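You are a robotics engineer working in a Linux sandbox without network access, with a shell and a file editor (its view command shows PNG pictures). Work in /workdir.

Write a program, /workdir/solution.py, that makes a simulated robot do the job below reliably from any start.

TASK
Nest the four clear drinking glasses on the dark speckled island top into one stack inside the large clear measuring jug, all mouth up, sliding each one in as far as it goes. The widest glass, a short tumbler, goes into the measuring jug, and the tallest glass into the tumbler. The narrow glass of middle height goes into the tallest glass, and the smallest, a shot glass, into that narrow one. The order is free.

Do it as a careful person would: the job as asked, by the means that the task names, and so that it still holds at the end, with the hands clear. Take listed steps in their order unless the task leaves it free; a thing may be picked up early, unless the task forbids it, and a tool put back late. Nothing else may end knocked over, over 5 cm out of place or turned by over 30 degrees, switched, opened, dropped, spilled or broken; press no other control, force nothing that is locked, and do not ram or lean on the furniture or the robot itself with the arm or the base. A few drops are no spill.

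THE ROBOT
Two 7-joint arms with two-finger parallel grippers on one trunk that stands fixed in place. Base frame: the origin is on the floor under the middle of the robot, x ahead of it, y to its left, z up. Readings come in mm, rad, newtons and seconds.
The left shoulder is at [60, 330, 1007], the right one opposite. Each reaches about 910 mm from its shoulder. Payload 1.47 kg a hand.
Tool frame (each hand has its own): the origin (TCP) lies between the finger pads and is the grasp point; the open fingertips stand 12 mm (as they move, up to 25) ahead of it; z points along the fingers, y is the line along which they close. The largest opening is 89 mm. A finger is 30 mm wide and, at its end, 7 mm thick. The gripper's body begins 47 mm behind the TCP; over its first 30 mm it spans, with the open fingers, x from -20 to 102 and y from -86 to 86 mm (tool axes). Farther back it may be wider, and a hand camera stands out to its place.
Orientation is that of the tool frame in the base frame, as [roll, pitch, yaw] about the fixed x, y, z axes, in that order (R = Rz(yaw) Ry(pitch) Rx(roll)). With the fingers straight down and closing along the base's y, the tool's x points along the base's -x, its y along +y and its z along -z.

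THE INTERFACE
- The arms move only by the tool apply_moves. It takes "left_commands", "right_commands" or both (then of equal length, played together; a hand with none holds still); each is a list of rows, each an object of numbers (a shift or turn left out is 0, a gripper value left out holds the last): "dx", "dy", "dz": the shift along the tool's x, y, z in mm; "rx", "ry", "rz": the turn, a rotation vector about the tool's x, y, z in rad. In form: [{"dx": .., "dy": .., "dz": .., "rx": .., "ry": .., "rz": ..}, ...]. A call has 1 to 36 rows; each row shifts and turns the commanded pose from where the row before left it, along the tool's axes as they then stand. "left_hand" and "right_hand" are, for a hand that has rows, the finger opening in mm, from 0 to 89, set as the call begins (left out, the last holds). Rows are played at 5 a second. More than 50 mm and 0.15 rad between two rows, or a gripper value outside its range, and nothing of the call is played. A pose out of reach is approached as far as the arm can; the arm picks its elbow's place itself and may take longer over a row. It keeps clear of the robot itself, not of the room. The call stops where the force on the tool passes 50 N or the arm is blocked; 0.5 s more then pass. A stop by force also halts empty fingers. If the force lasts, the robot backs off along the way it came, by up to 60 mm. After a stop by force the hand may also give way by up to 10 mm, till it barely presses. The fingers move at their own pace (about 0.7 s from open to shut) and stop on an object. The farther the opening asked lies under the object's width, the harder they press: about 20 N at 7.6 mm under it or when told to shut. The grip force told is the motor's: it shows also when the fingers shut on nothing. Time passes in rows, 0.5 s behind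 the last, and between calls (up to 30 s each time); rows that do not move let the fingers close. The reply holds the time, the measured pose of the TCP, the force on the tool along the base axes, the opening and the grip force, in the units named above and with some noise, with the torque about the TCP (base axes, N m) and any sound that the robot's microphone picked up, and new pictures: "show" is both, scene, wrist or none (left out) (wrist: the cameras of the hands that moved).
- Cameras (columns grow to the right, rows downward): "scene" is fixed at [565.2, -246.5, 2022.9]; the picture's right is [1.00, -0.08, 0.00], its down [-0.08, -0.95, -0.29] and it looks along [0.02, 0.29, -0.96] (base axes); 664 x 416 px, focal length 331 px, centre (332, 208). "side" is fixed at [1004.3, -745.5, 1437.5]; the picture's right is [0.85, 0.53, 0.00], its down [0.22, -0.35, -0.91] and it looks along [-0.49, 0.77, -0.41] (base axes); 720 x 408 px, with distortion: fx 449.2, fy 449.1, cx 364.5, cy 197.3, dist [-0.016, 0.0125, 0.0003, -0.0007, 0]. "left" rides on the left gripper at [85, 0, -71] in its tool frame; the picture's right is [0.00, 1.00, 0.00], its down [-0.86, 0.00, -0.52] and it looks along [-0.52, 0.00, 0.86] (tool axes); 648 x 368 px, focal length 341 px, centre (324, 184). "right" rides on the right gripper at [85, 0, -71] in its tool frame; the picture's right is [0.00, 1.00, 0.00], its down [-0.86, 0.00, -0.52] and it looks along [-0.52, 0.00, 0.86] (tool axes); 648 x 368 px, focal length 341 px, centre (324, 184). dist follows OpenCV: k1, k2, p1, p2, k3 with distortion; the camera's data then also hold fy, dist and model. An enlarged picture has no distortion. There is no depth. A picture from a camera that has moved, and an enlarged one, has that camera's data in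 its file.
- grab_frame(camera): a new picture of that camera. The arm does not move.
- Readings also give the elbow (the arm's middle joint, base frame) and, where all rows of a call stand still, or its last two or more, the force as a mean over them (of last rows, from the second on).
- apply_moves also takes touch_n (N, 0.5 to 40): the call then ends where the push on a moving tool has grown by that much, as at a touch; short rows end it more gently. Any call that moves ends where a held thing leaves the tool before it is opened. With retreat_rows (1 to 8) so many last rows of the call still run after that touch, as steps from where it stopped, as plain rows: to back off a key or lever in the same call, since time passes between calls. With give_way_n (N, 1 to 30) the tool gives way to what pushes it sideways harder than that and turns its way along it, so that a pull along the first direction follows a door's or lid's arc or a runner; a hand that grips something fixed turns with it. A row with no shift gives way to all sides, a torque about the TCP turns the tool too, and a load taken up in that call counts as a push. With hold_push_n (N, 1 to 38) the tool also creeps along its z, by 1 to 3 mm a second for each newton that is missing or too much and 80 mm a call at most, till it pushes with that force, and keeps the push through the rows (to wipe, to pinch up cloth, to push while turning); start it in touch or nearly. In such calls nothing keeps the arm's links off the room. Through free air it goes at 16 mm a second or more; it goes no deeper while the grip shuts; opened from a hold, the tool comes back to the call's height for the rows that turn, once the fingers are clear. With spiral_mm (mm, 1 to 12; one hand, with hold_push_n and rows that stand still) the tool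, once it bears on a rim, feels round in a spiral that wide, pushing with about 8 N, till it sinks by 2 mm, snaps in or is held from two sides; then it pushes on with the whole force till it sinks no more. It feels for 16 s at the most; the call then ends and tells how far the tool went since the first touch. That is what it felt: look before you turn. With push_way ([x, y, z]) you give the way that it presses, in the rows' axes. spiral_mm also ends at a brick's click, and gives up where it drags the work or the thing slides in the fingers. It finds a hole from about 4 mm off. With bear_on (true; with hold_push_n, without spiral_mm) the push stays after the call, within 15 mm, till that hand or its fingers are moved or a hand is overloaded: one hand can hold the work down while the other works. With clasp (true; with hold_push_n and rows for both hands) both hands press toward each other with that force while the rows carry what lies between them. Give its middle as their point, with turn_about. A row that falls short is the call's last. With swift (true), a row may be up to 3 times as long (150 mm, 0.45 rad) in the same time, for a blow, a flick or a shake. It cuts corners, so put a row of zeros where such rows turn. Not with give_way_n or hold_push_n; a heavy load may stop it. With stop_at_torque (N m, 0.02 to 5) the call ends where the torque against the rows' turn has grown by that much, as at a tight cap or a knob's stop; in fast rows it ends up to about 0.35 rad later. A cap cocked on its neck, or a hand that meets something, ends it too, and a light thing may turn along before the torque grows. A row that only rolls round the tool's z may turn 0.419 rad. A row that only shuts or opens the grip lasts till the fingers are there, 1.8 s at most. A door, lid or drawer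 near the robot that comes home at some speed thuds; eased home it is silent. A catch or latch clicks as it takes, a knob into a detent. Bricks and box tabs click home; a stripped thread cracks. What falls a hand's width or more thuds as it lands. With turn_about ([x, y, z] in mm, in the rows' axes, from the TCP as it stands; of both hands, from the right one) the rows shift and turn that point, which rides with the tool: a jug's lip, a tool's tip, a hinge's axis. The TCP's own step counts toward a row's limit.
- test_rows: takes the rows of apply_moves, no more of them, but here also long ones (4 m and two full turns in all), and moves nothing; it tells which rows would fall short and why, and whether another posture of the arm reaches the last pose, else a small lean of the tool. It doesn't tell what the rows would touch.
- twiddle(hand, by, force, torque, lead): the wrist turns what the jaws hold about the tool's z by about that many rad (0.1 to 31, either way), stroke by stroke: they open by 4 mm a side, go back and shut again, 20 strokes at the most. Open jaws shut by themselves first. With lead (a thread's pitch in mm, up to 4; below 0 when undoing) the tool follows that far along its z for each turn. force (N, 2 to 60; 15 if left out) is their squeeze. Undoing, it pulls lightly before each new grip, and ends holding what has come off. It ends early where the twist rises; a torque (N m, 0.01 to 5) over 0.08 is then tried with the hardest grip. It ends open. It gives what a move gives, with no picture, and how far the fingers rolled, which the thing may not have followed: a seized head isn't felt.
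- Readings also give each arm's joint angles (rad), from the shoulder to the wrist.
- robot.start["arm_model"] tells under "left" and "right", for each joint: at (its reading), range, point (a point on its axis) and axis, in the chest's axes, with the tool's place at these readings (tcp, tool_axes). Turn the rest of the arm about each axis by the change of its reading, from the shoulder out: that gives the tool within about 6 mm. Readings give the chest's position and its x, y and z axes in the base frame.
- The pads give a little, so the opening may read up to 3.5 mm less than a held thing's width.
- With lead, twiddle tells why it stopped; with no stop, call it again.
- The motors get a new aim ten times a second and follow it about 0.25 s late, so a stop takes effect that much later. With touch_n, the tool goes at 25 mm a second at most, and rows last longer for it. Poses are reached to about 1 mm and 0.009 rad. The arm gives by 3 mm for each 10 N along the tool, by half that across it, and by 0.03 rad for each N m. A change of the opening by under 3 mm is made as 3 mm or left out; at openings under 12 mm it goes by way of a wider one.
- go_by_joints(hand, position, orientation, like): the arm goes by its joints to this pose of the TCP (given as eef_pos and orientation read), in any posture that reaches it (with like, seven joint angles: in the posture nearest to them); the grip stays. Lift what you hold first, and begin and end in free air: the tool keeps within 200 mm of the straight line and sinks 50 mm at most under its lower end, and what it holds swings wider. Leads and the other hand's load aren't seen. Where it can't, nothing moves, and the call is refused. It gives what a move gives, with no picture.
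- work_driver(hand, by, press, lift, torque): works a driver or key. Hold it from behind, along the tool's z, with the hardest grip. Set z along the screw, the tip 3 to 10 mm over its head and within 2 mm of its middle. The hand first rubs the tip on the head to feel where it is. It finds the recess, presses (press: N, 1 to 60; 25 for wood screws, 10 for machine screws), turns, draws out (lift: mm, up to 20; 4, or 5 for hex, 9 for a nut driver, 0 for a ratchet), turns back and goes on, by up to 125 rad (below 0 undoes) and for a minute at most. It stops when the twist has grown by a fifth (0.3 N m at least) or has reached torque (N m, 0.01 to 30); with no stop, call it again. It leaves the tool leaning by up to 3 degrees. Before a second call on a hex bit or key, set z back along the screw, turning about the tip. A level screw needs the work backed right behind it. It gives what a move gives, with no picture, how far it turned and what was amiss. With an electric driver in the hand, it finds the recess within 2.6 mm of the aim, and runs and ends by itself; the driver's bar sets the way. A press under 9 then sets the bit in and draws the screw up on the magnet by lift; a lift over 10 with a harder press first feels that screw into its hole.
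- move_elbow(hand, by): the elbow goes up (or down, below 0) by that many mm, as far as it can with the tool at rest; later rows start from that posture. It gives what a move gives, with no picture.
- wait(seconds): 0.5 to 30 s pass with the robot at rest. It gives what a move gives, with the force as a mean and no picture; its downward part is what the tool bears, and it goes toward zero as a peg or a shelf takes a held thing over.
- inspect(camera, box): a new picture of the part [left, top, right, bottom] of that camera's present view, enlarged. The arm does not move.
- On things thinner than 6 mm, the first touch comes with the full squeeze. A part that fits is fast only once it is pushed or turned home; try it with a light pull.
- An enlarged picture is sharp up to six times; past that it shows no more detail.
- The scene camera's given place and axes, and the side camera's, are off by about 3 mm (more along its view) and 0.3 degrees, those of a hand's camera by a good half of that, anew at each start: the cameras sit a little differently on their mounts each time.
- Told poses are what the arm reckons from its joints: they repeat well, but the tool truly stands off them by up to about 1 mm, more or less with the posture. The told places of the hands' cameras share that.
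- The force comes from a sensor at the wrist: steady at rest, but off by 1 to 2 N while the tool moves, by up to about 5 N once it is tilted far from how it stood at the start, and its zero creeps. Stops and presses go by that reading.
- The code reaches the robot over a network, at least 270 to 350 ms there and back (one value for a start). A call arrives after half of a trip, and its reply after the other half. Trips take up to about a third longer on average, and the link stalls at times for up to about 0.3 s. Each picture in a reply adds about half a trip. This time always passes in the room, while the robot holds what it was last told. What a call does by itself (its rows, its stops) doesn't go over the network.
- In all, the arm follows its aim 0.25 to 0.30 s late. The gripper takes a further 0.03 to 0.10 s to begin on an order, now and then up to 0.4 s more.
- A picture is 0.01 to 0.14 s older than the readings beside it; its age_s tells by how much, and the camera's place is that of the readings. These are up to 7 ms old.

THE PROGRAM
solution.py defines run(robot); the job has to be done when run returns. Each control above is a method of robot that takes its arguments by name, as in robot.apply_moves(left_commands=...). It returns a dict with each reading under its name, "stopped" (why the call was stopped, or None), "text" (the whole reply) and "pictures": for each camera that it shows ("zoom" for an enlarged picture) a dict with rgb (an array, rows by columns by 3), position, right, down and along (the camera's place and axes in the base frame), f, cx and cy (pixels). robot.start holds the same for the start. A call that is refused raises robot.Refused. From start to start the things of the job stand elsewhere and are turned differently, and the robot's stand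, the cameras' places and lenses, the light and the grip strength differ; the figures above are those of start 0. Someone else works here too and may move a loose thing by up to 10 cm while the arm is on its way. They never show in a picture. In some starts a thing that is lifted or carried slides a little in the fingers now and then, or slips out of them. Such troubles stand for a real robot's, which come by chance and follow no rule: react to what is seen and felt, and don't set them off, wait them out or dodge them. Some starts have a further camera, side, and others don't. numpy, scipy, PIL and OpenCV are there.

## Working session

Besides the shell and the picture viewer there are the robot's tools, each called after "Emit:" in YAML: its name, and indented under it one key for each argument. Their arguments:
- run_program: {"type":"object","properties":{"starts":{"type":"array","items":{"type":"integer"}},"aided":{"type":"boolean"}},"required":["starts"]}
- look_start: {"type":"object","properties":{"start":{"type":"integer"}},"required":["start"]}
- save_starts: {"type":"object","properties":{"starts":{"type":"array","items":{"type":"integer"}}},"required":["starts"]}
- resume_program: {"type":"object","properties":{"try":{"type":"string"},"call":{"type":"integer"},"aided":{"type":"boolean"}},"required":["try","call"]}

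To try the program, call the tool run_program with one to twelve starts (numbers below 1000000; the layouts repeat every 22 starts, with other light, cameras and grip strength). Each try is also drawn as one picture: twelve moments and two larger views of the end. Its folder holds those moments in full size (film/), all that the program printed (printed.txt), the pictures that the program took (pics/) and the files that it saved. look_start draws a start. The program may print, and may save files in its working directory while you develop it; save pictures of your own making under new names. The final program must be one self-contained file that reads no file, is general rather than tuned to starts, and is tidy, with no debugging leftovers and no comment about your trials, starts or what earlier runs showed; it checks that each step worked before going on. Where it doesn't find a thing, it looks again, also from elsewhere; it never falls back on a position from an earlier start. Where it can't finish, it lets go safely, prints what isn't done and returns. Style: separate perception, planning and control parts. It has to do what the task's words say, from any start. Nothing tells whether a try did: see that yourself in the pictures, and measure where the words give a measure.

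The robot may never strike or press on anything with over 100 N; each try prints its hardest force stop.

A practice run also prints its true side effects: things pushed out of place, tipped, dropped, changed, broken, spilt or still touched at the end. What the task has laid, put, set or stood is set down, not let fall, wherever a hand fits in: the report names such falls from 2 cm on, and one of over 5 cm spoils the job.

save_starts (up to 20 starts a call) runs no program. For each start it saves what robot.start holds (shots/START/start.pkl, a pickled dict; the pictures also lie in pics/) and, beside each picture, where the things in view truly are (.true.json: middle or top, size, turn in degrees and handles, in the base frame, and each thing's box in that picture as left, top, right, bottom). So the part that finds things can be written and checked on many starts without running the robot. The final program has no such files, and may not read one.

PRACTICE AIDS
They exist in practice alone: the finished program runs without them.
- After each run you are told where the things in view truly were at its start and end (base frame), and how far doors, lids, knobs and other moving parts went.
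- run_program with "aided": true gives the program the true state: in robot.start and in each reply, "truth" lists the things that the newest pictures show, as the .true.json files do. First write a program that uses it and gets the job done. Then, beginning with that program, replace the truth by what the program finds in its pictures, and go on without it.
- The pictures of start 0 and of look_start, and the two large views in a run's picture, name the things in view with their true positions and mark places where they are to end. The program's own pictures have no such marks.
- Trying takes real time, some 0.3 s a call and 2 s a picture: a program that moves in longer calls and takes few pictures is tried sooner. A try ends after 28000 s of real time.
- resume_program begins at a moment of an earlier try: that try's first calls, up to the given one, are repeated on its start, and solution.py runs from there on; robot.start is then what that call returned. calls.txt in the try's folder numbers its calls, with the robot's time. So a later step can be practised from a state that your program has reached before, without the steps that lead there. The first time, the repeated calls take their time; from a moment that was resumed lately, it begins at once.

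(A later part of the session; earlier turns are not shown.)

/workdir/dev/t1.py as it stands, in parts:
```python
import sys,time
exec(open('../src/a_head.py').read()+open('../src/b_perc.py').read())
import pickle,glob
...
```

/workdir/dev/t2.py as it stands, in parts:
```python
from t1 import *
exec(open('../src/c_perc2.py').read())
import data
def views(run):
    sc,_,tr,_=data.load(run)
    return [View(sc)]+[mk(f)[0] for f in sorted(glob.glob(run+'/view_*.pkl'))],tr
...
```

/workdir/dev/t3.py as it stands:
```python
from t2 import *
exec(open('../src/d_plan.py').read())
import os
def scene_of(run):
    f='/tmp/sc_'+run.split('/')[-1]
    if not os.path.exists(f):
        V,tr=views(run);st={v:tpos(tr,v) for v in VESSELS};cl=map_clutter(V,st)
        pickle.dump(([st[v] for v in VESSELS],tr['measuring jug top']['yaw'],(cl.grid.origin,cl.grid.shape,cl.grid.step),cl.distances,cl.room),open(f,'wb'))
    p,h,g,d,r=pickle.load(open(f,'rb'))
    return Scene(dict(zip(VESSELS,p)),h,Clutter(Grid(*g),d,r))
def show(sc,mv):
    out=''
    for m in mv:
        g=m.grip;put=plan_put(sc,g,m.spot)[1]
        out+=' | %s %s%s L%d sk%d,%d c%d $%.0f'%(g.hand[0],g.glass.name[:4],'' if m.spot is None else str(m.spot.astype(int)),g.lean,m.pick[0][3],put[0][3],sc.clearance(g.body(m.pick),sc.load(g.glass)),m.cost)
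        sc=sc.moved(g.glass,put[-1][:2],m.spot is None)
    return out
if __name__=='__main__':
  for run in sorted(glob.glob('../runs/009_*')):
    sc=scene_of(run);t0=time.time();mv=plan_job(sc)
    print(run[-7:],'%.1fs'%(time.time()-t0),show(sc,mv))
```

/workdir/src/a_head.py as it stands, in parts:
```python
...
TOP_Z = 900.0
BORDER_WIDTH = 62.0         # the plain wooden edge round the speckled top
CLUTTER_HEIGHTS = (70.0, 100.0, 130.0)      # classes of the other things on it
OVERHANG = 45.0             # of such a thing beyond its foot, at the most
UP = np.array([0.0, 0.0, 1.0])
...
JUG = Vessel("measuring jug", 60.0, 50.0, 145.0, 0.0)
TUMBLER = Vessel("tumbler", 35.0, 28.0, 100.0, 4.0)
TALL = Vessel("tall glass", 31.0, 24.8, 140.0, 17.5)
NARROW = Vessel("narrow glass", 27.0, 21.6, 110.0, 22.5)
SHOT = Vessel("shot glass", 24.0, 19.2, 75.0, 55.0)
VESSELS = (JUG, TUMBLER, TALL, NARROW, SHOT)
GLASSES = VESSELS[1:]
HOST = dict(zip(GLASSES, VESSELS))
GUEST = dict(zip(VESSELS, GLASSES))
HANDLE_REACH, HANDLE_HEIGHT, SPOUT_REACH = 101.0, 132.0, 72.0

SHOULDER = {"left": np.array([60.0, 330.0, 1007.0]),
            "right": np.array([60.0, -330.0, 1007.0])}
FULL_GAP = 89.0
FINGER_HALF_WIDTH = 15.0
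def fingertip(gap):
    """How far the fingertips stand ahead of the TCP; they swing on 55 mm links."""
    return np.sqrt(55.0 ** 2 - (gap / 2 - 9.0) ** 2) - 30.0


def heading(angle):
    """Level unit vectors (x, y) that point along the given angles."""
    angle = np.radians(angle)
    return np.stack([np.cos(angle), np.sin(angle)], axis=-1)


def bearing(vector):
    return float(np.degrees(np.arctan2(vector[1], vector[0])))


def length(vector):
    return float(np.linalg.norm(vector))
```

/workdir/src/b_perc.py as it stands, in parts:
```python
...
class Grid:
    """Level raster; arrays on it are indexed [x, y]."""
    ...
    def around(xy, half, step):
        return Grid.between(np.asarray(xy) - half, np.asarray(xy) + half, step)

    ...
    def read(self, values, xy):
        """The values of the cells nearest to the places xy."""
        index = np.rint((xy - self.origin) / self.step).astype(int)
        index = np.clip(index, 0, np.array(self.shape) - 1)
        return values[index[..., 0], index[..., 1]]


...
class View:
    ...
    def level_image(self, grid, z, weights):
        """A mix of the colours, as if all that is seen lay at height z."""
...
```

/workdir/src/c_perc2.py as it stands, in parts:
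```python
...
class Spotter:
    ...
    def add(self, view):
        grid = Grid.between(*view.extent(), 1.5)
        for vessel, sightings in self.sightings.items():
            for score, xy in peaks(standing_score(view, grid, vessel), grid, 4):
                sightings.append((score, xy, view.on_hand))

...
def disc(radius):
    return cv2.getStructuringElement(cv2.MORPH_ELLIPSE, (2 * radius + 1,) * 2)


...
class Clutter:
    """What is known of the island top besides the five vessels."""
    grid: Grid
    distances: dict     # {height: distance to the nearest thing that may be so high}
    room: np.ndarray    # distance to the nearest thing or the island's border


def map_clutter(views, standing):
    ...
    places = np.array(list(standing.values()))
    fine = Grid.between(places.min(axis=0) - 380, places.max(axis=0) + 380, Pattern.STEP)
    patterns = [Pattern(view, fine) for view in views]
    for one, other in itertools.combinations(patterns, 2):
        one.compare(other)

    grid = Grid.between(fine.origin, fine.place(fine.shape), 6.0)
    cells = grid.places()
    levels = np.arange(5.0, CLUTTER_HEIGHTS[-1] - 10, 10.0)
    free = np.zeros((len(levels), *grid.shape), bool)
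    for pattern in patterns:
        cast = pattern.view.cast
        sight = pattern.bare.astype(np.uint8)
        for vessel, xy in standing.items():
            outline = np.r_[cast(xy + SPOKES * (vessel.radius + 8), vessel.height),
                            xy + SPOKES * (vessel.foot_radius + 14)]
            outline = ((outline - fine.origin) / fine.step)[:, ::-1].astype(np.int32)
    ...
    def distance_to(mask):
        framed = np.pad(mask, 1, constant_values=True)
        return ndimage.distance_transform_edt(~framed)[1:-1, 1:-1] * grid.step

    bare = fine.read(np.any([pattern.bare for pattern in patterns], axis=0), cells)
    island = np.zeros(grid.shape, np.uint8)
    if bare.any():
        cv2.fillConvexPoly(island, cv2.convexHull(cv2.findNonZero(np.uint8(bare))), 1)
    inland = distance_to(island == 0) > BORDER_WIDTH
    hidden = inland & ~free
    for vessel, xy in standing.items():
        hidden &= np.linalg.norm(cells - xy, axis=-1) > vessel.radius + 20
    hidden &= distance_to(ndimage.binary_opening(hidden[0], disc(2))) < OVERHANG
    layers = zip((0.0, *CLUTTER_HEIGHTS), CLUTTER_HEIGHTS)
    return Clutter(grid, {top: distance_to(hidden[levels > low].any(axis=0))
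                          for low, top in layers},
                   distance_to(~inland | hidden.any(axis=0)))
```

View /workdir/v/a.png

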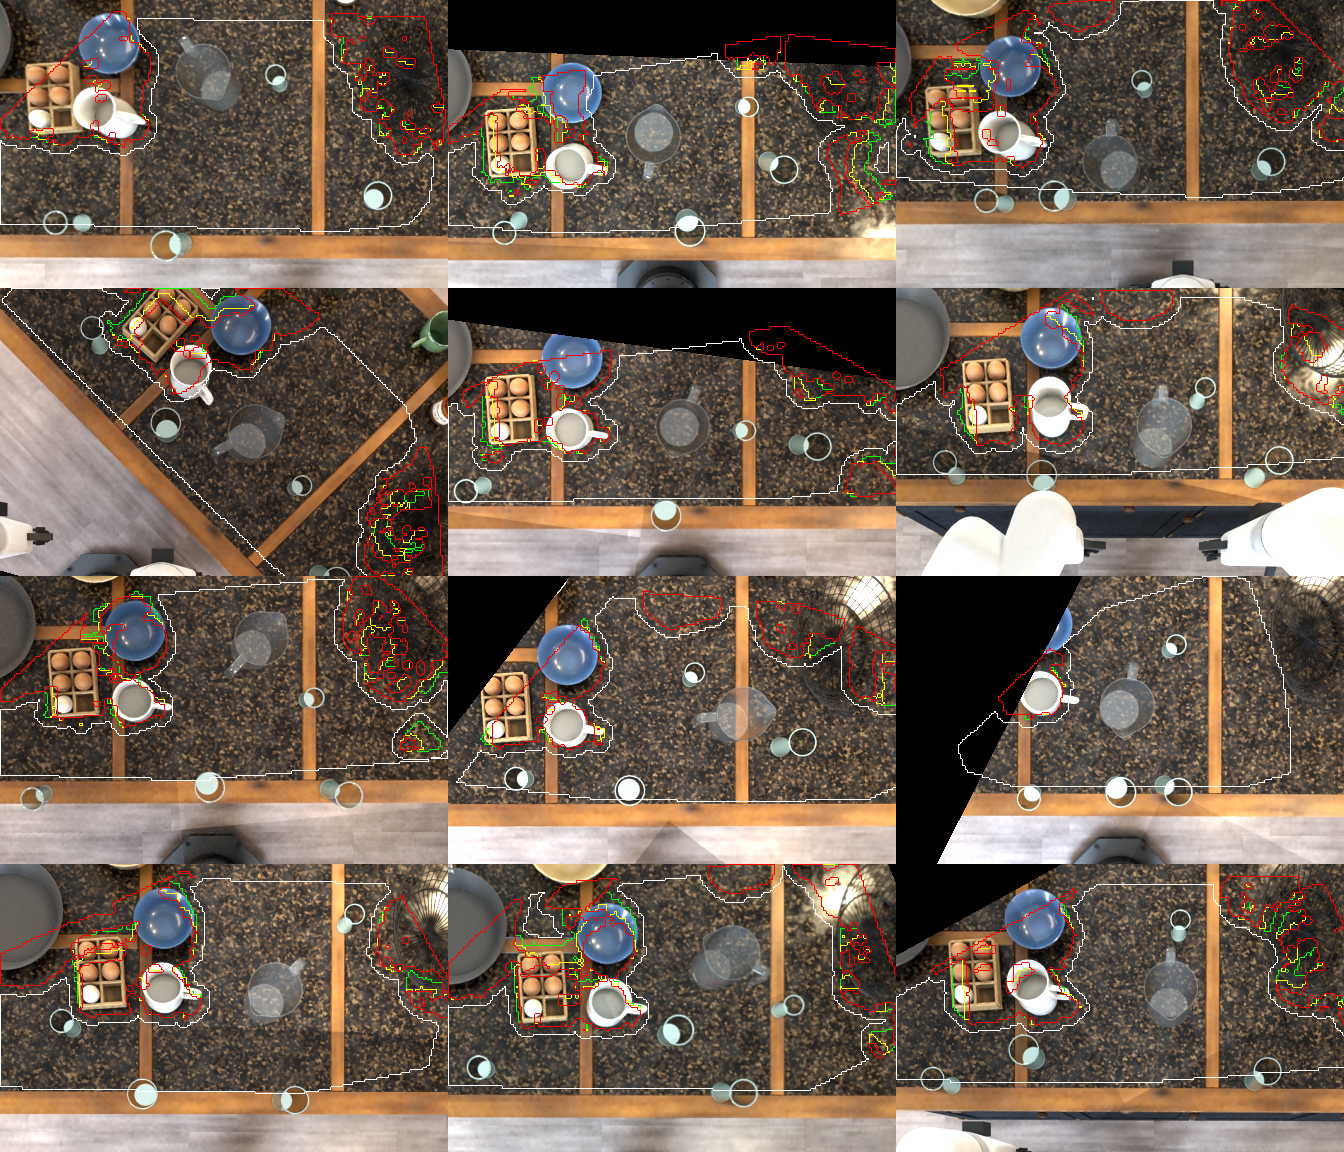

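```bash
cd /workdir && python - <<'E'
s=open('src/c_perc2.py').read()
s=s.replace('''    distances: dict     # {height: distance to the nearest thing that may be so high}
    room: np.ndarray    # distance to the nearest thing or the island's border
''','''    distance: np.ndarray    # to the nearest other thing
    room: np.ndarray        # the same, counting the island's border too
    height: float = CLUTTER_HEIGHT
''').replace('CLUTTER_HEIGHTS[-1]','CLUTTER_HEIGHT')
i=s.index('    hidden &= distance_to(ndimage.binary_opening')
s=s[:i]+'''    feet = ndimage.binary_opening(hidden[0], disc(2))
    things = hidden.any(axis=0) & (distance_to(feet) < OVERHANG)
    return Clutter(grid, distance_to(things), distance_to(things | ~inland))
'''
open('src/c_perc2.py','w').write(s)
s=open('src/a_head.py').read()
s=s.replace('''CLUTTER_HEIGHTS = (70.0, 100.0, 130.0)      # classes of the other things on it
''','''CLUTTER_HEIGHT = 130.0      # allowed for any other thing on the island
''')
open('src/a_head.py','w').write(s)
s=open('dev/t3.py').read().replace('cl.distances,','cl.distance,')
open('dev/t3.py','w').write(s)
E
cat > src/d_plan.py <<'E'


# ----------------------------------------------------------------------------
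# Planning
# ----------------------------------------------------------------------------

WRIST_BACK, WRIST_ASIDE = 247.0, 76.0   # the wrist joint, from the TCP
ARM_REACH = 644.0                       # shoulder to wrist, all but stretched
ARM_FOLD = 250.0                        # the same, folded up
LEANS = np.arange(10.0, 71.0, 3.0)
SKEWS = (0.0, 8.0, -8.0, 16.0, -16.0, 26.0, -26.0, 38.0, -38.0, 50.0, -50.0)
GRIP_DEPTH = {JUG: 26.0, TUMBLER: 9.0, TALL: 18.0, NARROW: 9.0, SHOT: 14.0}
LEAN_COST = {JUG: 0.3, TUMBLER: 2.5, TALL: 0.8, NARROW: 1.5, SHOT: 0.8}
LEAST_CLEARANCE = 5.0
LIFT = 15.0
TIGHT = 9.0                             # the cost of a pick with barely any room


@dataclass(frozen=True)
class Scene:
    """Where the vessels are, which glasses are nested, and what else there is."""
    places: dict
    handle: float
    clutter: Clutter
    nested: frozenset = frozenset()
    jug_home: np.ndarray = None     # set while the jug is stood aside
    failed: tuple = ()              # grips that have not worked

    def foot_z(self, vessel):
        if vessel not in self.nested:
            return TOP_Z
        return self.foot_z(HOST[vessel]) + vessel.seat

    def rim(self, vessel):
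        return np.r_[self.places[vessel], self.foot_z(vessel) + vessel.height]

    def seated_rim(self, glass):
        return replace(self, nested=self.nested | {glass}).rim(glass)[2]

    def load(self, vessel):
        """The vessel and the glasses that are in it."""
        guest = GUEST.get(vessel)
        return (vessel,) + (self.load(guest) if guest in self.nested else ())

    def outermost(self, vessel):
        return self.outermost(HOST[vessel]) if vessel in self.nested else vessel

    def nest(self, vessel):
        return self.load(self.outermost(vessel))

    def rim_heights(self, vessel):
        return {g: self.rim(g)[2] for g in self.nest(vessel) if g is not JUG}

    def seen_at(self, vessel, xy):
        """The scene with the vessel's whole nest shifted so that it is at xy."""
        shift = xy - self.places[vessel]
        places = {v: self.places[v] + shift for v in self.nest(vessel)}
        return replace(self, places={**self.places, **places})

    def moved(self, vessel, xy, nested=False):
        """The scene after the vessel has been brought to xy, into its host or not."""
        scene = replace(self, nested=self.nested - {vessel}).seen_at(vessel, xy)
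        if vessel is JUG:
            leaving = self.jug_home is None
            return replace(scene, jug_home=self.places[JUG] if leaving else None)
        return replace(scene, nested=self.nested | {vessel}) if nested else scene

    def _obstacles(self, xy, skip):
        """(level distance from the points xy, top) for each obstacle."""
        def post(middle, radius, top):
            return np.linalg.norm(xy - middle, axis=-1) - radius, top

        clutter = self.clutter
        yield np.zeros(xy.shape[:-1]), TOP_Z
        yield clutter.grid.read(clutter.distance, xy), TOP_Z + clutter.height
        for vessel, place in self.places.items():
            if vessel not in skip:
                yield post(place, vessel.radius, self.rim(vessel)[2])
        if JUG not in skip:
            jug, way = self.places[JUG], heading(self.handle)
            yield post(jug - way * (SPOUT_REACH - 20), 20, TOP_Z + JUG.height)
            for reach in (HANDLE_REACH - 12, HANDLE_REACH - 30):
                yield post(jug + way * reach, 14, TOP_Z + HANDLE_HEIGHT)

    def clearance(self, points, skip):
        """The least distance between the points and anything not skipped."""
        return min(np.hypot(np.maximum(aside, 0), np.maximum(points[..., 2] - top, 0)).min()
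                   for aside, top in self._obstacles(points[..., :2], skip))

    def roof(self, xy, skip, margin):
        """The height of the tallest thing within the margin of each place."""
        return np.max([np.where(aside < margin, top, TOP_Z)
                       for aside, top in self._obstacles(xy, skip)], axis=0)

    def free_spots(self, glass, hands, count):
        """Bare spots for the glass, those best reached by the hands first."""
        cells = self.clutter.grid.places()[self.clutter.room > 20]
        cells = cells[self.roof(cells, self.load(glass), 85) <= TOP_Z]
        if self.jug_home is not None:
            cells = cells[np.linalg.norm(cells - self.jug_home, axis=-1) > 180]
        effort = np.max([np.abs(np.linalg.norm(cells - SHOULDER[hand][:2], axis=-1) - 560)
                         for hand in hands], axis=0)
        cells = cells[np.argsort(effort)]
        spots = []
        while len(cells) and len(spots) < count:
            spots.append(cells[0])
            cells = cells[np.linalg.norm(cells - cells[0], axis=-1) > 110]
        return spots

    def jug_can_glide(self, spot):
        """Whether the jug gets to the spot in a straight line just above the top."""
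        outline = np.r_[SPOKES * SPOUT_REACH, [heading(self.handle) * (HANDLE_REACH + 5)]]
        swept = np.linspace(self.places[JUG], spot, 12)[2:, None] + outline
        return (self.clutter.grid.read(self.clutter.room, spot) > 10
                and self.roof(swept, (JUG,), 12).max() <= TOP_Z)


def tool_axes(azimuth, lean):
    """The fingers point down, leaning toward the azimuth, the camera on that side."""
    return Rotation.from_euler("xyz", [180.0, -lean, azimuth], degrees=True).as_matrix()


def turned(vectors, angle):
    """The vectors, turned about the vertical."""
    cos, sin = np.cos(np.radians(angle)), np.sin(np.radians(angle))
    x, y, z = np.moveaxis(vectors, -1, 0)
    return np.stack([x * cos - y * sin, x * sin + y * cos, z + 0 * cos], axis=-1)


def hand_shape(gap):
    """Points on the fingers, their links, the gripper, its camera and its plug,
    and the wrist, in the tool frame."""
    half, tip = gap / 2, fingertip(gap)
    blocks = (((-15, 15), (half + 7,), (tip, tip - 20, tip - 40)),
              ((-8, 8), (half + 14,), (tip - 10, tip - 25)),
              ((-14, 14), (half + 20,), (tip - 45,)),
              ((-7, 7), (half + 30, half + 42), (tip - 62, tip - 80)),
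              ((-25, 25), (0, 25, 52), (-47, -70)),
              ((-36, 36), (0, 25, 48), (-100, -125, -150)),
              ((-57,), (0, 22), (-82, -105, -128)),
              ((68, 104), (17,), (-52, -90)))
    points = [(x, side * y, z) for block in blocks
              for x, y, z in itertools.product(*block) for side in (-1, 1)]
    for radius, z in ((43, -170), (43, -195), (85, -205), (110, -220), (122, -247)):
        points += [(*xy, z) for xy in radius * heading(np.arange(120.0, 241.0, 15.0))]
    return np.array(points, float)


FOREARM = np.array([(back, aside, 0.25 * back - 48) for back in range(0, 301, 25)
                    for aside in (-70, -35, 0, 35, 70)], float)


class Grip:
    """How a hand takes a vessel, at some lean: a glass across its rim, the jug
    by the wall on its left (side 1) or right (side -1).
    A station (x, y, z, skew) says where the rim's middle is, and how far the
    hand is turned about it from pointing straight away from the shoulder."""

    def __init__(self, hand, vessel, lean, side=0):
        self.hand, self.vessel, self.lean, self.side = hand, vessel, lean, side
        self.depth = GRIP_DEPTH[vessel]
        self.width = JUG_WALL_WIDTH if side else 2 * vessel.radius - 1
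        self.open_gap = min(FULL_GAP, self.width + 24)
        slope = np.tan(np.radians(lean))
        ahead = min(self.depth / slope, 2 * FINGER_HALF_WIDTH * np.cos(np.radians(lean)))
        corner = np.array([min((self.depth * slope - ahead) / 2, 4.0),
                           side * vessel.ring_radius, -self.depth])
        axes = tool_axes(0.0, lean)
        self.tcp = corner - axes @ [-FINGER_HALF_WIDTH, 0.0, fingertip(self.width)]
        self.along = axes[:, 2]
        self.wrist = self.tcp - axes @ [WRIST_ASIDE, 0.0, WRIST_BACK]
        self.shape = self.tcp + hand_shape(self.open_gap) @ axes.T

    def is_like(self, other):
        return ((self.hand, self.vessel, self.side) == (other.hand, other.vessel, other.side)
                and abs(self.lean - other.lean) < 5)

    def azimuth(self, stations):
        away = stations[..., :2] - SHOULDER[self.hand][:2]
        return np.degrees(np.arctan2(away[..., 1], away[..., 0])) + stations[..., 3]

    def station(self, rim, azimuth):
        return np.r_[rim, azimuth - self.azimuth(np.r_[rim, 0.0])]

    def pose(self, station):
        azimuth = self.azimuth(station)
        return station[:3] + turned(self.tcp, azimuth), tool_axes(azimuth, self.lean)

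    def shifted(self, station, ahead=0.0, up=0.0):
        azimuth = self.azimuth(station)
        return self.station(station[:3] + np.r_[ahead * heading(azimuth), up], azimuth)

    def hover(self, station):
        """The station from which the open hand looks at a rim."""
        return self.shifted(station, -30 * np.sin(np.radians(self.lean)), 30 + self.depth)

    def stretch(self, stations):
        """How far the wrist has to be from the shoulder."""
        azimuth = self.azimuth(stations)
        flange = (stations[..., :3] + turned(self.tcp - WRIST_BACK * self.along, azimuth)
                  - SHOULDER[self.hand])
        along = np.sum(flange * turned(self.along, azimuth), axis=-1)
        across = np.sqrt(np.maximum(np.sum(flange ** 2, axis=-1) - along ** 2, 0))
        return np.hypot(along, across - WRIST_ASIDE)

    def body(self, stations, loaded=False):
        """Points on the hand, the forearm and the held glass, for each station."""
        shape = self.shape
        if loaded:
            foot = np.c_[SPOKES[::3] * self.vessel.radius, [-self.vessel.height] * 12]
            shape = np.r_[shape, foot]
        azimuth, rims = self.azimuth(stations)[:, None], stations[:, None, :3]
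        wrist = rims + turned(self.wrist, azimuth)
        home = SHOULDER[self.hand] - wrist
        back = np.degrees(np.arctan2(home[..., 1], home[..., 0]))
        return np.concatenate([rims + turned(shape, azimuth),
                               wrist + turned(FOREARM, back)], axis=1)


def grips_for(vessel):
    sides = (1, -1) if vessel is JUG else (0,)
    return [Grip(hand, vessel, lean, side)
            for lean, hand, side in itertools.product(LEANS, SHOULDER, sides)]


def plan_way(scene, grip, start, end, loaded):
    """Stations from above start to above end, over everything, or None. Where
    the arm can't reach that high, the way runs lower, if need be round things."""
    if loaded and grip.vessel is JUG:
        return np.array([start, end])
    skip = scene.load(grip.vessel) if loaded else ()
    tallest = max(scene.rim(v)[2] for v in scene.places if v not in skip)
    cruise = tallest + (grip.vessel.height + 16 if loaded else grip.depth + 35)
    heights = np.arange(cruise, TOP_Z, -3.0)
    bends = [[]] + [[base + np.r_[reach * way, 0, 0]] for reach in (70, 140)
                    for base in (start, end) for way in SPOKES[::3]]
    for bend in bends:
        corners = [start, *bend, end]
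        way = np.concatenate([np.linspace(a, b, int(length((b - a)[:2]) / 12) + 2)
                              for a, b in zip(corners, corners[1:])])
        columns = np.repeat(way[:, None], len(heights), axis=1)
        columns[..., 2] = heights
        reached = grip.stretch(columns) <= ARM_REACH + 2
        if not reached.any(axis=1).all():
            continue
        way[:, 2] = heights[reached.argmax(axis=1)]
        points = grip.body(way, loaded)
        if (points[..., 2] - scene.roof(points[..., :2], skip, 10)).min() > 6:
            return way
    return None


def off_centre(grip):
    """How far beyond the jug's middle the tumbler goes, so that a leaning hand
    gets deep enough into the jug's mouth."""
    return float(np.clip(0.6 * (grip.lean - 33), 0.0, 11.0))


def pick_stations(scene, grip, skew):
    """Where the hand looks at the vessel, grips it, and has lifted it."""
    grasp = np.r_[scene.rim(grip.vessel), skew]
    if grip.side:
        from_handle = grip.azimuth(grasp) + 90 * grip.side - scene.handle
        if abs(np.sin(np.radians(from_handle))) < 0.62:     # at the handle or the spout
            return None
    return np.array([grip.hover(grasp), grasp, grip.shifted(grasp, -3.0, LIFT)])


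def put_stations(scene, grip, spot, skew):
    """Where the loaded hand looks at the goal, then its way in, to the end.
    The goal is a spot on the top or, with none, the glass's host."""
    glass = grip.vessel
    if spot is not None:
        end = np.r_[spot, TOP_Z + glass.height, skew]
        return np.array([grip.shifted(end, up=LIFT), end])
    host = HOST[glass]
    end = np.r_[scene.places[host], scene.seated_rim(glass), skew]
    over = scene.rim(host)[2] + glass.height + 8 - end[2]
    highest = max(scene.rim(v)[2] for v in scene.nest(host)) + glass.height + 10 - end[2]
    if host is JUG:
        entry = [(-15.0, over), (-15.0, over - 25), (off_centre(grip), 42.0),
                 (off_centre(grip), 0.0)]
    elif host is TUMBLER:
        entry = [(-18.0, highest), (0.0, over), (0.0, 0.0)]
    else:
        entry = [(0.0, highest), (0.0, 0.0)]
    return np.array([grip.shifted(end, *step) for step in [(-55.0, highest + 6), *entry]])


def best_stations(scene, grip, stations_at, skip, skews=SKEWS):
    """(cost, stations) for the skew that best suits reach and clearance."""
    best = (np.inf, None)
    for skew in skews:
        cost = 0.05 * abs(skew)
        if cost >= best[0]:
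            break
        stations = stations_at(skew)
        if stations is None:
            continue
        stretch = grip.stretch(stations)
        if stretch.max() > ARM_REACH or stretch.min() < ARM_FOLD:
            continue
        clearance = scene.clearance(grip.body(stations), skip)
        cost += 0.12 * max(stretch.max() - 622, 0) + 0.03 * max(28 - clearance, 0) ** 2
        if clearance >= LEAST_CLEARANCE and cost < best[0]:
            best = (cost, stations)
    return best


def plan_pick(scene, grip, ignored=()):
    return best_stations(scene, grip, lambda skew: pick_stations(scene, grip, skew),
                         scene.load(grip.vessel) + ignored)


def plan_put(scene, grip, spot, lifted):
    """The jug keeps the turn that it had at the station `lifted`."""
    vessel, skews = grip.vessel, SKEWS
    if vessel is JUG:
        skews = grip.station(np.r_[spot, TOP_Z], grip.azimuth(lifted))[3:]
    skip = scene.load(vessel) + (scene.nest(HOST[vessel]) if spot is None else ())
    return best_stations(scene, grip, lambda skew: put_stations(scene, grip, spot, skew),
                         skip, skews)


@dataclass(order=True)
class Move:
    """One vessel, with what is in it, goes into its host or to a spot on the top."""
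    cost: float
    grip: Grip = field(compare=False)
    spot: np.ndarray = field(compare=False)
    pick: np.ndarray = field(compare=False)
    put: np.ndarray = field(compare=False)

    def outcome(self, scene):
        return scene.moved(self.grip.vessel, self.put[-1][:2], self.spot is None)


def approach_start(grip, station):
    """A station in free air, from which the hand comes to the given one."""
    away = station[:2] - SHOULDER[grip.hand][:2]
    nearest = 400 + 250 * np.sin(np.radians(grip.lean))
    back = np.clip(length(away) - nearest, 0.0, 150.0)
    return np.r_[station[:2] - away / length(away) * back, TOP_Z + 250, station[3]]


def plan_move(scene, vessel, spot):
    """The best way to bring the vessel to the spot or into its host, or None."""
    moves = []
    for grip in grips_for(vessel):
        cost = (10 + LEAN_COST[vessel] * (grip.lean / 30) ** 2
                + 3 * sum(map(grip.is_like, scene.failed)))
        if sum(move.cost < cost for move in moves) >= 4:
            continue
        pick_cost, pick = plan_pick(scene, grip)
        if pick is None:
            continue
        put_cost, put = plan_put(scene, grip, spot, pick[2])
        if put is not None:
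            moves.append(Move(cost + pick_cost + put_cost, grip, spot, pick, put))
    for move in sorted(moves):
        grip, (hover, _, lifted) = move.grip, move.pick
        if (plan_way(scene, grip, approach_start(grip, hover), hover, False) is not None
                and plan_way(scene, grip, lifted, move.put[0], True) is not None):
            return move
    return None


def glass_moves(scene, glass, may_stand):
    """The moves of a glass into its host and, if it may, to a handier spot."""
    in_jug = scene.outermost(HOST[glass]) is JUG
    spots = []
    if (scene.jug_home is None if in_jug else glass is not TALL):
        spots.append(None)
    if may_stand:
        spots += scene.free_spots(glass, SHOULDER, 1)
    return list(filter(None, (plan_move(scene, glass, spot) for spot in spots)))


def plan_nesting(scene):
    """The cheapest moves that finish the job or, failing that, get farthest.
    Where one hand can't reach both a glass and its host, one of the two is
    first stood where both hands reach it."""
    order = itertools.count()
    queue = [(0.0, next(order), scene, [])]
    visited, farthest = set(), (len(scene.nested), [])
    while queue and len(visited) < 80:
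        _, _, state, moves = heapq.heappop(queue)
        stood = frozenset(move.grip.vessel for move in moves if move.spot is not None)
        if (state.nested, stood) in visited:
            continue
        visited.add((state.nested, stood))
        if len(state.nested) > farthest[0]:
            farthest = (len(state.nested), moves)
        if len(state.nested) == len(GLASSES):
            break
        for glass in GLASSES:
            if glass in state.nested:
                continue
            for move in glass_moves(state, glass, glass not in stood):
                after = move.outcome(state)
                estimate = (sum(m.cost for m in moves) + move.cost
                            + 13 * (len(GLASSES) - len(after.nested)))
                heapq.heappush(queue, (estimate, next(order), after, moves + [move]))
    return farthest[1]


def pick_cost(scene, glass, ignored):
    return min(plan_pick(scene, grip, ignored)[0] for grip in grips_for(glass))


def hemmed_in(scene, jug_place):
    """The glasses that the jug, standing at that place, keeps the hands from."""
    scene = scene.seen_at(JUG, jug_place)
    return [glass for glass in GLASSES if glass not in scene.nested
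            and pick_cost(scene, glass, GLASSES) > pick_cost(scene, glass, VESSELS) + TIGHT]


def plan_jug_aside(scene, glass):
    """The jug's best move out of the way to the glass, or None."""
    options = []
    for reach, way in itertools.product((70, 110, 150, 190), SPOKES[::2]):
        spot = scene.places[JUG] + reach * way
        if scene.jug_can_glide(spot):
            after = scene.seen_at(JUG, spot)
            cost = min(pick_cost(after, glass, ()), pick_cost(after, glass, GLASSES) + TIGHT)
            options.append((cost + 0.01 * reach, spot))
    moves = []
    for cost, spot in sorted(options, key=lambda option: option[0])[:12]:
        move = plan_move(scene, JUG, spot) if np.isfinite(cost) else None
        if move:
            moves.append(replace(move, cost=move.cost + cost))
    return min(moves, default=None)


def plan_next(scene):
    """The move to make now, or None. A glass that stands too close behind the
    jug is fetched first: the jug is stood aside for that, and then put back."""
    if scene.jug_home is not None:
        for glass in hemmed_in(scene, scene.jug_home):
            moves = glass_moves(scene, glass, True) or [
                move for other in GLASSES if other not in scene.nested
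                for move in glass_moves(scene, other, True)
                if glass_moves(move.outcome(scene), glass, True)]
            if moves:
                return min(moves)
        return plan_move(scene, JUG, scene.jug_home)
    if TALL not in scene.nested:
        for glass in hemmed_in(scene, scene.places[JUG]):
            move = plan_jug_aside(scene, glass)
            if move:
                return move
    return next(iter(plan_nesting(scene)), None)


def vantage(hand, xy, lean=43.0):
    """A pose high above everything from which the hand's camera sees a place."""
    away = xy - SHOULDER[hand][:2]
    wrist = tool_axes(0.0, lean) @ [-WRIST_ASIDE, 0.0, -WRIST_BACK]
    z = TOP_Z + 360
    farthest = np.sqrt(600 ** 2 - (z + wrist[2] - SHOULDER[hand][2]) ** 2) - wrist[0]
    reach = np.clip(length(away) - max(60.0, 5.0 * lean - 95), 110 - wrist[0], farthest)
    return (np.r_[SHOULDER[hand][:2] + reach * heading(bearing(away)), z],
            tool_axes(bearing(away), lean))


def rest_pose(hand):
    azimuth = 40.0 if hand == "left" else -40.0
    return (np.r_[SHOULDER[hand][:2] + 340 * heading(azimuth), TOP_Z + 360],
            tool_axes(azimuth, 20.0))


def nearer_hand(xy):
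    return min(SHOULDER, key=lambda hand: length(xy - SHOULDER[hand][:2]))
E
python - <<'E'
s=open('src/a_head.py').read()
s=s.replace('''HANDLE_REACH, HANDLE_HEIGHT, SPOUT_REACH = 101.0, 132.0, 72.0
''','''HANDLE_REACH, HANDLE_HEIGHT, SPOUT_REACH = 101.0, 132.0, 72.0
JUG_WALL_WIDTH = 8.0        # between flat pads
''')
open('src/a_head.py','w').write(s)
s=open('dev/t3.py').read()
s=s[:s.index('def show')]+'''def desc(sc,m):
    g=m.grip
    return '%s %s%s L%d s%d sk%d,%d c%d $%.0f'%(g.hand[0],g.vessel.name[:4],'' if m.spot is None else str(m.spot.astype(int)),g.lean,g.side,m.pick[1][3],m.put[-1][3],sc.clearance(g.body(m.pick),sc.load(g.vessel)),m.cost)
def play(sc):
    out=''
    for i in range(10):
        if len(sc.nested)==4:break
        m=plan_next(sc)
        if m is None:out+=' | FAIL';break
        out+=' | '+desc(sc,m);sc=m.outcome(sc)
    return out
if __name__=='__main__':
  for run in sorted(glob.glob('../runs/009_*')):
    sc=scene_of(run);t0=time.time();o=play(sc)
    print(run[-7:],'%.1fs'%(time.time()-t0),o)
'''
open('dev/t3.py','w').write(s)
E
rm /tmp/sc_*; cd dev; python t3.py
```

```text
_start0 11.5s  | r narr L61 s0 sk0,0 c30 $18 | r shot L61 s0 sk0,0 c36 $14 | l tumb L61 s0 sk-26,0 c38 $24 | l tall L70 s0 sk0,0 c89 $17
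_start1 2.8s  | l tumb L43 s0 sk0,0 c92 $15 | r tall L58 s0 sk0,0 c84 $13 | l narr L52 s0 sk0,0 c61 $15 | r shot L58 s0 sk0,0 c63 $13
start11 2.1s  | l tumb L16 s0 sk0,0 c52 $11 | r tall L19 s0 sk0,0 c112 $10 | l narr L22 s0 sk0,0 c84 $11 | r shot L31 s0 sk0,0 c31 $11
start14 4.1s  | r tumb L10 s0 sk0,0 c52 $10 | r tall L10 s0 sk0,0 c87 $10 | r narr L43 s0 sk-50,0 c18 $19 | r shot L10 s0 sk0,0 c29 $10
_start2 3.0s  | l tumb L40 s0 sk0,0 c96 $14 | r tall L52 s0 sk0,0 c65 $13 | l narr L49 s0 sk-8,0 c30 $14 | r shot L52 s0 sk0,0 c44 $12
_start3 4.9s  | l tumb L16 s0 sk0,0 c67 $11 | r tall L19 s0 sk0,0 c128 $10 | l narr L22 s0 sk0,0 c43 $11 | r shot L16 s0 sk-8,0 c21 $12
_start4 3.8s  | l shot L43 s0 sk0,0 c58 $12 | l narr L34 s0 sk0,0 c105 $12 | r tumb L55 s0 sk0,0 c69 $20 | r tall L67 s0 sk38,0 c44 $16
_start5 7.0s  | r meas[ 864 -325] L40 s-1 sk-50,-39 c26 $17 | r shot[594 -65] L52 s0 sk0,0 c32 $13 | r meas[ 789 -196] L40 s-1 sk-38,-48 c33 $15 | l shot L10 s0 sk0,0 c28 $10 | r tumb L34 s0 sk0,0 c96 $13 | r tall L37 s0 sk0,0 c34 $11 | r narr L55 s0 sk0,0 c54 $15
_start6 2.5s  | l narr L10 s0 sk0,0 c106 $10 | l tumb L28 s0 sk0,0 c36 $12 | l tall L34 s0 sk0,0 c109 $11 | r shot L67 s0 sk0,0 c30 $14
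_start7 9.3s  | l meas[718  63] L31 s-1 sk0,-3 c102 $21 | r shot[540  72] L67 s0 sk-26,-38 c13 $41 | l meas[753   3] L31 s-1 sk0,3 c92 $10 | l narr L10 s0 sk-16,0 c24 $11 | r shot L10 s0 sk0,0 c27 $10 | l tumb L37 s0 sk0,0 c96 $14 | l tall L43 s0 sk0,0 c127 $12
_start8 2.8s  | l narr L13 s0 sk0,0 c85 $10 | r shot L13 s0 sk0,0 c54 $10 | r tumb L52 s0 sk0,7 c23 $21 | r tall L67 s0 sk0,0 c26 $14
_start9 8.8s  | r meas[715 -62] L19 s-1 sk0,-8 c119 $12 | r shot L55 s0 sk0,0 c28 $13 | r meas[ 735 -171] L22 s1 sk0,8 c46 $11 | r tumb L25 s0 sk0,0 c40 $12 | r tall L28 s0 sk0,0 c128 $11 | r narr L49 s0 sk0,0 c104 $14
```

```bash
cd /workdir/dev && cat > t5.py <<'E'
from t3 import *
ims=[]
for s,gl,hand,lean,sk in ((7,SHOT,'right',61,0),(0,TUMBLER,'left',61,0),(4,TALL,'right',61,0),(14,NARROW,'right',34,0)):
    run='../runs/009_start%d'%s
    sc=scene_of(run);V,tr=views(run)
    G=Grid.around(sc.places[gl]-[250,0],400,1.6)
    im=np.nan_to_num(np.stack([V[0].level_image(G,900,np.eye(3,dtype='f4')[i]) for i in (2,1,0)],-1));im=np.clip(im*1.6,0,255).astype('u1').copy()
    m=(sc.clutter.grid.read(sc.clutter.distance,G.places())<7).astype('u1')
    cv2.drawContours(im,cv2.findContours(m,cv2.RETR_LIST,cv2.CHAIN_APPROX_NONE)[0],-1,(0,0,255),1)
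    g=Grip(hand,gl,lean);P=g.body(pick_stations(sc,g,sk)[1:2])[0];print(g.stretch(pick_stations(sc,g,sk)))
    for p in P:
        c=(255,0,255) if p[2]<1010 else (0,255,255) if p[2]<1035 else (0,255,0) if p[2]<1066 else (120,120,120)
        cv2.circle(im,tuple(((p[:2]-G.origin)/G.step)[::-1].astype(int).tolist()),2,c,-1)
    ims.append(im[::-1,::-1][:500,:500])
cv2.imwrite('../v/a.png',np.vstack([np.hstack(ims[:2]),np.hstack(ims[2:])]))
E
python t5.py
```

```text
[613.72865623 636.08060859 634.00942727]
[222.90709864 233.90148017 235.31031485]
[225.93711278 223.58256564 227.46583922]
[582.24868304 584.42961332 586.47446933]
```

View /workdir/v/a.png

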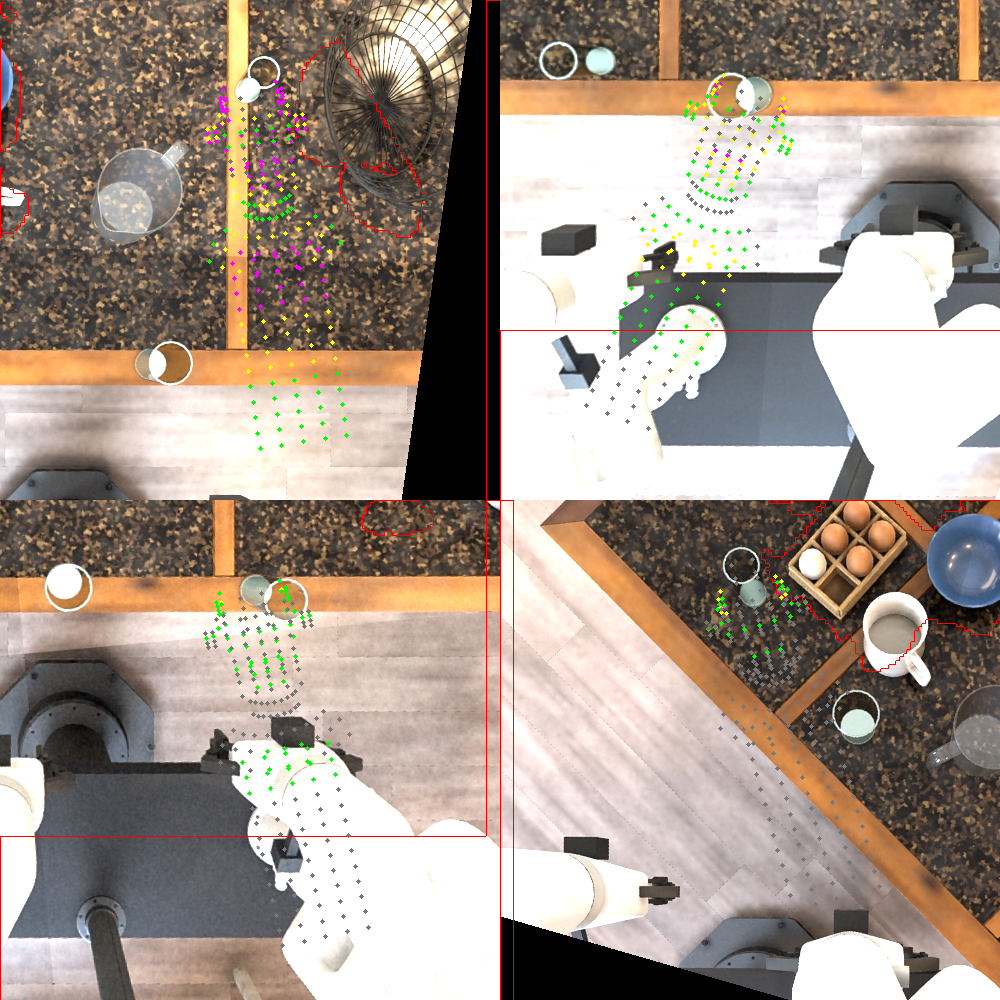

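```bash
cd /workdir && python - <<'E'
s=open('src/c_perc2.py').read()
s=s.replace('''        framed = np.pad(mask, 1, constant_values=True)
        return ndimage.distance_transform_edt(~framed)[1:-1, 1:-1] * grid.step
''','''        if not mask.any():
            return np.full(grid.shape, np.inf)
        return ndimage.distance_transform_edt(~mask) * grid.step
''').replace('''    inland = distance_to(island == 0) > BORDER_WIDTH
''','''    inland = distance_to(~ndimage.binary_erosion(island)) > BORDER_WIDTH
''')
open('src/c_perc2.py','w').write(s)
s=open('src/a_head.py').read().replace('BORDER_WIDTH = 62.0','BORDER_WIDTH = 56.0');open('src/a_head.py','w').write(s)
s=open('src/d_plan.py').read().replace('ARM_FOLD = 250.0','ARM_FOLD = 205.0');open('src/d_plan.py','w').write(s)
E
rm /tmp/sc_*; cd dev; python t3.py; cd ..; grep -h -i "stop" runs/00[5-9]*/printed.txt | sort | uniq -c | sort -rn | head; python - <<'E'
import pickle
d=pickle.load(open('/workdir/runs/009_start11/hover45.pkl','rb'))
print({k:v for k,v in d['state'].items()})
print({k:v for k,v in d['pic'].items() if k!='rgb'})
E
```

```text
_start0 10.0s  | r narr L61 s0 sk0,0 c30 $18 | r shot L61 s0 sk0,0 c36 $14 | l tumb L61 s0 sk0,0 c94 $23 | l tall L70 s0 sk0,0 c108 $17
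_start1 2.5s  | l tumb L43 s0 sk0,0 c92 $15 | r tall L58 s0 sk0,0 c84 $13 | l narr L52 s0 sk0,0 c61 $15 | r shot L58 s0 sk0,0 c63 $13
start11 2.0s  | l tumb L16 s0 sk0,0 c52 $11 | r tall L19 s0 sk0,0 c112 $10 | l narr L22 s0 sk0,0 c84 $11 | r shot L31 s0 sk0,0 c31 $11
start14 4.0s  | r tumb L10 s0 sk0,0 c52 $10 | r tall L10 s0 sk0,0 c87 $10 | r narr L43 s0 sk-50,0 c18 $19 | r shot L10 s0 sk0,0 c29 $10
_start2 2.8s  | l tumb L40 s0 sk0,0 c96 $14 | r tall L52 s0 sk0,0 c65 $13 | l narr L49 s0 sk-8,0 c30 $14 | r shot L52 s0 sk0,0 c44 $12
_start3 4.6s  | l tumb L16 s0 sk0,0 c67 $11 | r tall L19 s0 sk0,0 c128 $10 | l narr L22 s0 sk0,0 c43 $11 | r shot L16 s0 sk-8,0 c21 $12
_start4 2.6s  | l shot L43 s0 sk0,0 c58 $12 | l narr L34 s0 sk0,0 c105 $12 | r tumb L55 s0 sk0,0 c94 $20 | r tall L67 s0 sk8,0 c122 $15
_start5 6.6s  | r meas[ 864 -325] L40 s-1 sk-50,-39 c26 $17 | r shot[594 -65] L55 s0 sk0,0 c31 $13 | r meas[ 789 -196] L40 s-1 sk-38,-48 c33 $15 | l shot L10 s0 sk0,0 c28 $10 | r tumb L34 s0 sk0,0 c96 $13 | r tall L37 s0 sk0,0 c34 $11 | r narr L55 s0 sk0,0 c54 $15
_start6 2.3s  | l narr L10 s0 sk0,0 c106 $10 | l tumb L28 s0 sk0,0 c36 $12 | l tall L34 s0 sk0,0 c109 $11 | r shot L67 s0 sk0,0 c30 $14
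_start7 9.4s  | l meas[718  63] L31 s-1 sk0,-3 c102 $21 | r shot[540  72] L67 s0 sk-26,-50 c13 $27 | l meas[753   3] L31 s-1 sk0,3 c92 $10 | l narr L10 s0 sk-16,0 c24 $11 | r shot L10 s0 sk0,0 c27 $10 | l tumb L37 s0 sk0,0 c96 $14 | l tall L43 s0 sk0,0 c127 $12
_start8 2.7s  | l narr L13 s0 sk0,0 c85 $10 | r shot L13 s0 sk0,0 c54 $10 | r tumb L52 s0 sk0,7 c23 $21 | r tall L67 s0 sk0,0 c122 $14
_start9 8.6s  | r meas[715 -62] L19 s-1 sk0,-8 c119 $12 | r shot L55 s0 sk0,0 c28 $13 | r meas[ 735 -171] L22 s1 sk0,8 c46 $11 | r tumb L25 s0 sk0,0 c40 $12 | r tall L28 s0 sk0,0 c128 $11 | r narr L49 s0 sk0,0 c104 $14
      5    STOP stopped in row 14 (left hand): the force on the tool changed by as much as was asked; the commanded pose now lies on the row's line, as far along as the tool got
      3    STOP stopped in row 25 (left hand): the force on the tool changed by as much as was asked; the commanded pose now lies on the row's line, as far along as the tool got
      3    STOP stopped in row 15 (left hand): the force on the tool changed by as much as was asked; the commanded pose now lies on the row's line, as far along as the tool got
      2    STOP stopped in row 4 (left hand): the force on the tool changed by as much
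      2    STOP stopped in row 16 (left hand): the force on the tool changed by as muc
      2    STOP stopped in row 15 (left hand): the force on the tool changed by as muc
      2    STOP stopped in row 13 (left hand): the force on the tool changed by as much as was asked; the commanded pose now lies on the row's line, as far along as the tool got
      2    STOP stopped in row 12 (left hand): the force on the tool changed by as muc
      1    STOP stopped in row 8 (right hand): the force on the tool changed by as much as was asked; the commanded pose now lies on the row's line, as far along as the tool got
      1    STOP stopped in row 22 (left hand): the force on the tool changed by as much as was asked; the commanded pose now lies on the row's line, as far along as the tool got
{'stopped': None, 'text': "clock: 114.3\nleft_eef_pos: [537.4, 132.7, 1061.1]\nleft_orientation: [3.138, -0.79, -0.389]\nleft_force: [-0.4, 0.3, -0.2]\nleft_moment: [-0.03, -0.08, 0.0]\nleft_finger_gap: 88.7\nleft_grip_force: 0.0\nleft_joint angles: [0.112, -0.33, 0.298, 2.454, 0.307, 0.222, -0.229]\nleft_elbow: [11.1, 319.9, 1299.9]\nright_eef_pos: [380.2, -446.0, 1260.3]\nright_orientation: [3.14, -0.352, -0.349]\nright_force: [0.1, 0.6, 0.3]\nright_moment: [-0.08, 0.01, -0.02]\nright_finger_gap: 88.7\nright_grip_force: 0.1\nright_joint angles: [-0.349, -0.574, 0.002, 1.815, -0.002, 1.548, 0.003]\nright_elbow: [-47.8, -291.0, 1282.0]\nleft joints allow a turn about the tool's z of: [3.84, -3.84]\nchest position: [-0.0, 0.1, 1007.1]\nchest axes: [[1.0, 0.0, 0.0], [0.0, 1.0, -0.0001], [0.0, 0.0001, 1.0]]", 'clock': 114.3, 'left_eef_pos': [537.4, 132.7, 1061.1], 'left_orientation': [3.138, -0.79, -0.389], 'left_force': [-0.4, 0.3, -0.2], 'left_moment': [-0.03, -0.08, 0.0], 'left_finger_gap':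 88.7, 'left_grip_force': 0.0, 'left_joint angles': [0.112, -0.33, 0.298, 2.454, 0.307, 0.222, -0.229], 'left_elbow': [11.1, 319.9, 1299.9], 'right_eef_pos': [380.2, -446.0, 1260.3], 'right_orientation': [3.14, -0.352, -0.349], 'right_force': [0.1, 0.6, 0.3], 'right_moment': [-0.08, 0.01, -0.02], 'right_finger_gap': 88.7, 'right_grip_force': 0.1, 'right_joint angles': [-0.349, -0.574, 0.002, 1.815, -0.002, 1.548, 0.003], 'right_elbow': [-47.8, -291.0, 1282.0], "left joints allow a turn about the tool's z of": [3.84, -3.84], 'chest position': [-0.0, 0.1, 1007.1], 'chest axes': [[1.0, 0.0, 0.0], [0.0, 1.0, -0.0001], [0.0, 0.0001, 1.0]], 'truth': [{'name': 'tumbler', 'centre': [539.0, 132.0, 950.0], 'size': [70.0, 67.0, 100.0], 'yaw': 13.0, 'tilt': 0, 'foot_top_z': [900.0, 1000.0]}, {'name': 'measuring jug', 'top': [608.0, -1.0, 904.0], 'size': [72.0, 72.0], 'yaw': 1.0}, {'name': 'tall glass', 'centre': [610.0, -353.0, 970.0], 'size': [62.0, 59.0, 140.0], 'yaw': -5.0, 'tilt': 0, 'foot_top_z': [900.0, 1040.0]}, {'name': 'tumbler', 'top': [539.0, 132.0, 908.0], 'size': [40.0, 40.0], 'yaw': 13.0}, {'name': 'cider glass', 'centre': [528.0, 285.0, 955.0], 'size': [54.0, 51.0, 110.0], 'yaw': 156.0, 'tilt': 0, 'foot_top_z': [900.0, 1010.0]}, {'name': 'tall glass', 'top': [610.0, -353.0, 908.0], 'size': [35.0, 35.0], 'yaw': -5.0}, {'name': 'tot glass', 'centre': [811.0, -63.0, 938.0], 'size': [48.0, 46.0, 75.0], 'yaw': -162.0, 'tilt': 0, 'foot_top_z': [900.0, 975.0]}, {'name': 'cider glass', 'top': [528.0, 285.0, 908.0], 'size': [30.0, 30.0], 'yaw': 156.0}, {'name': 'measuring jug', 'centre': [622.0, -1.0, 972.0], 'size': [173.0, 120.0, 145.0], 'yaw': 1.0, 'tilt': 0, 'foot_top_z': [900.0, 1045.0], 'handles': [[703.0, 0.0, 980.0]]}, {'name': 'milk jug', 'centre': [676.0, 228.0, 960.0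], 'size': [139.0, 96.0, 120.0], 'yaw': -100.0, 'tilt': 0, 'foot_top_z': [900.0, 1020.0]}, {'name': 'egg', 'centre': [732.0, 379.0, 936.0], 'size': [43.0, 43.0, 56.0], 'yaw': -176.0, 'tilt': 0, 'foot_top_z': [908.0, 964.0]}, {'name': 'string drawer', 'centre': [648.0, 40.0, 743.0], 'handles': [[489.0, 40.0, 763.0]], 'moves': 'slides', 'axis': [-1.0, 0.0, 0.0], 'now': 0.0, 'shut_open': [0.0, 257.0]}, {'name': 'egg', 'centre': [676.0, 427.0, 936.0], 'size': [43.0, 43.0, 56.0], 'yaw': -176.0, 'tilt': 0, 'foot_top_z': [908.0, 964.0]}, {'name': 'soup bowl', 'centre': [850.0, 250.0, 930.0], 'size': [144.0, 137.0, 59.0], 'yaw': 180.0, 'tilt': 0, 'foot_top_z': [900.0, 959.0]}, {'name': 'small egg rack', 'centre': [730.0, 405.0, 918.0], 'size': [164.0, 112.0, 36.0], 'yaw': -176.0, 'tilt': 0, 'foot_top_z': [900.0, 936.0]}, {'name': 'egg', 'centre': [784.0, 382.0, 936.0], 'size': [43.0, 43.0, 56.0], 'yaw': -176.0, 'tilt': 0, 'foot_top_z': [908.0, 964.0]}]}
{'position': array([ 546.2,  129.4, 1171.8]), 'right': array([-0.3819, -0.9242,  0.0031]), 'down': array([-0.897 ,  0.3698, -0.242 ]), 'along': array([ 0.2226, -0.0952, -0.9703]), 'f': 341.1, 'cx': 324.0, 'cy': 184.0, 'age_s': 0.118}
```

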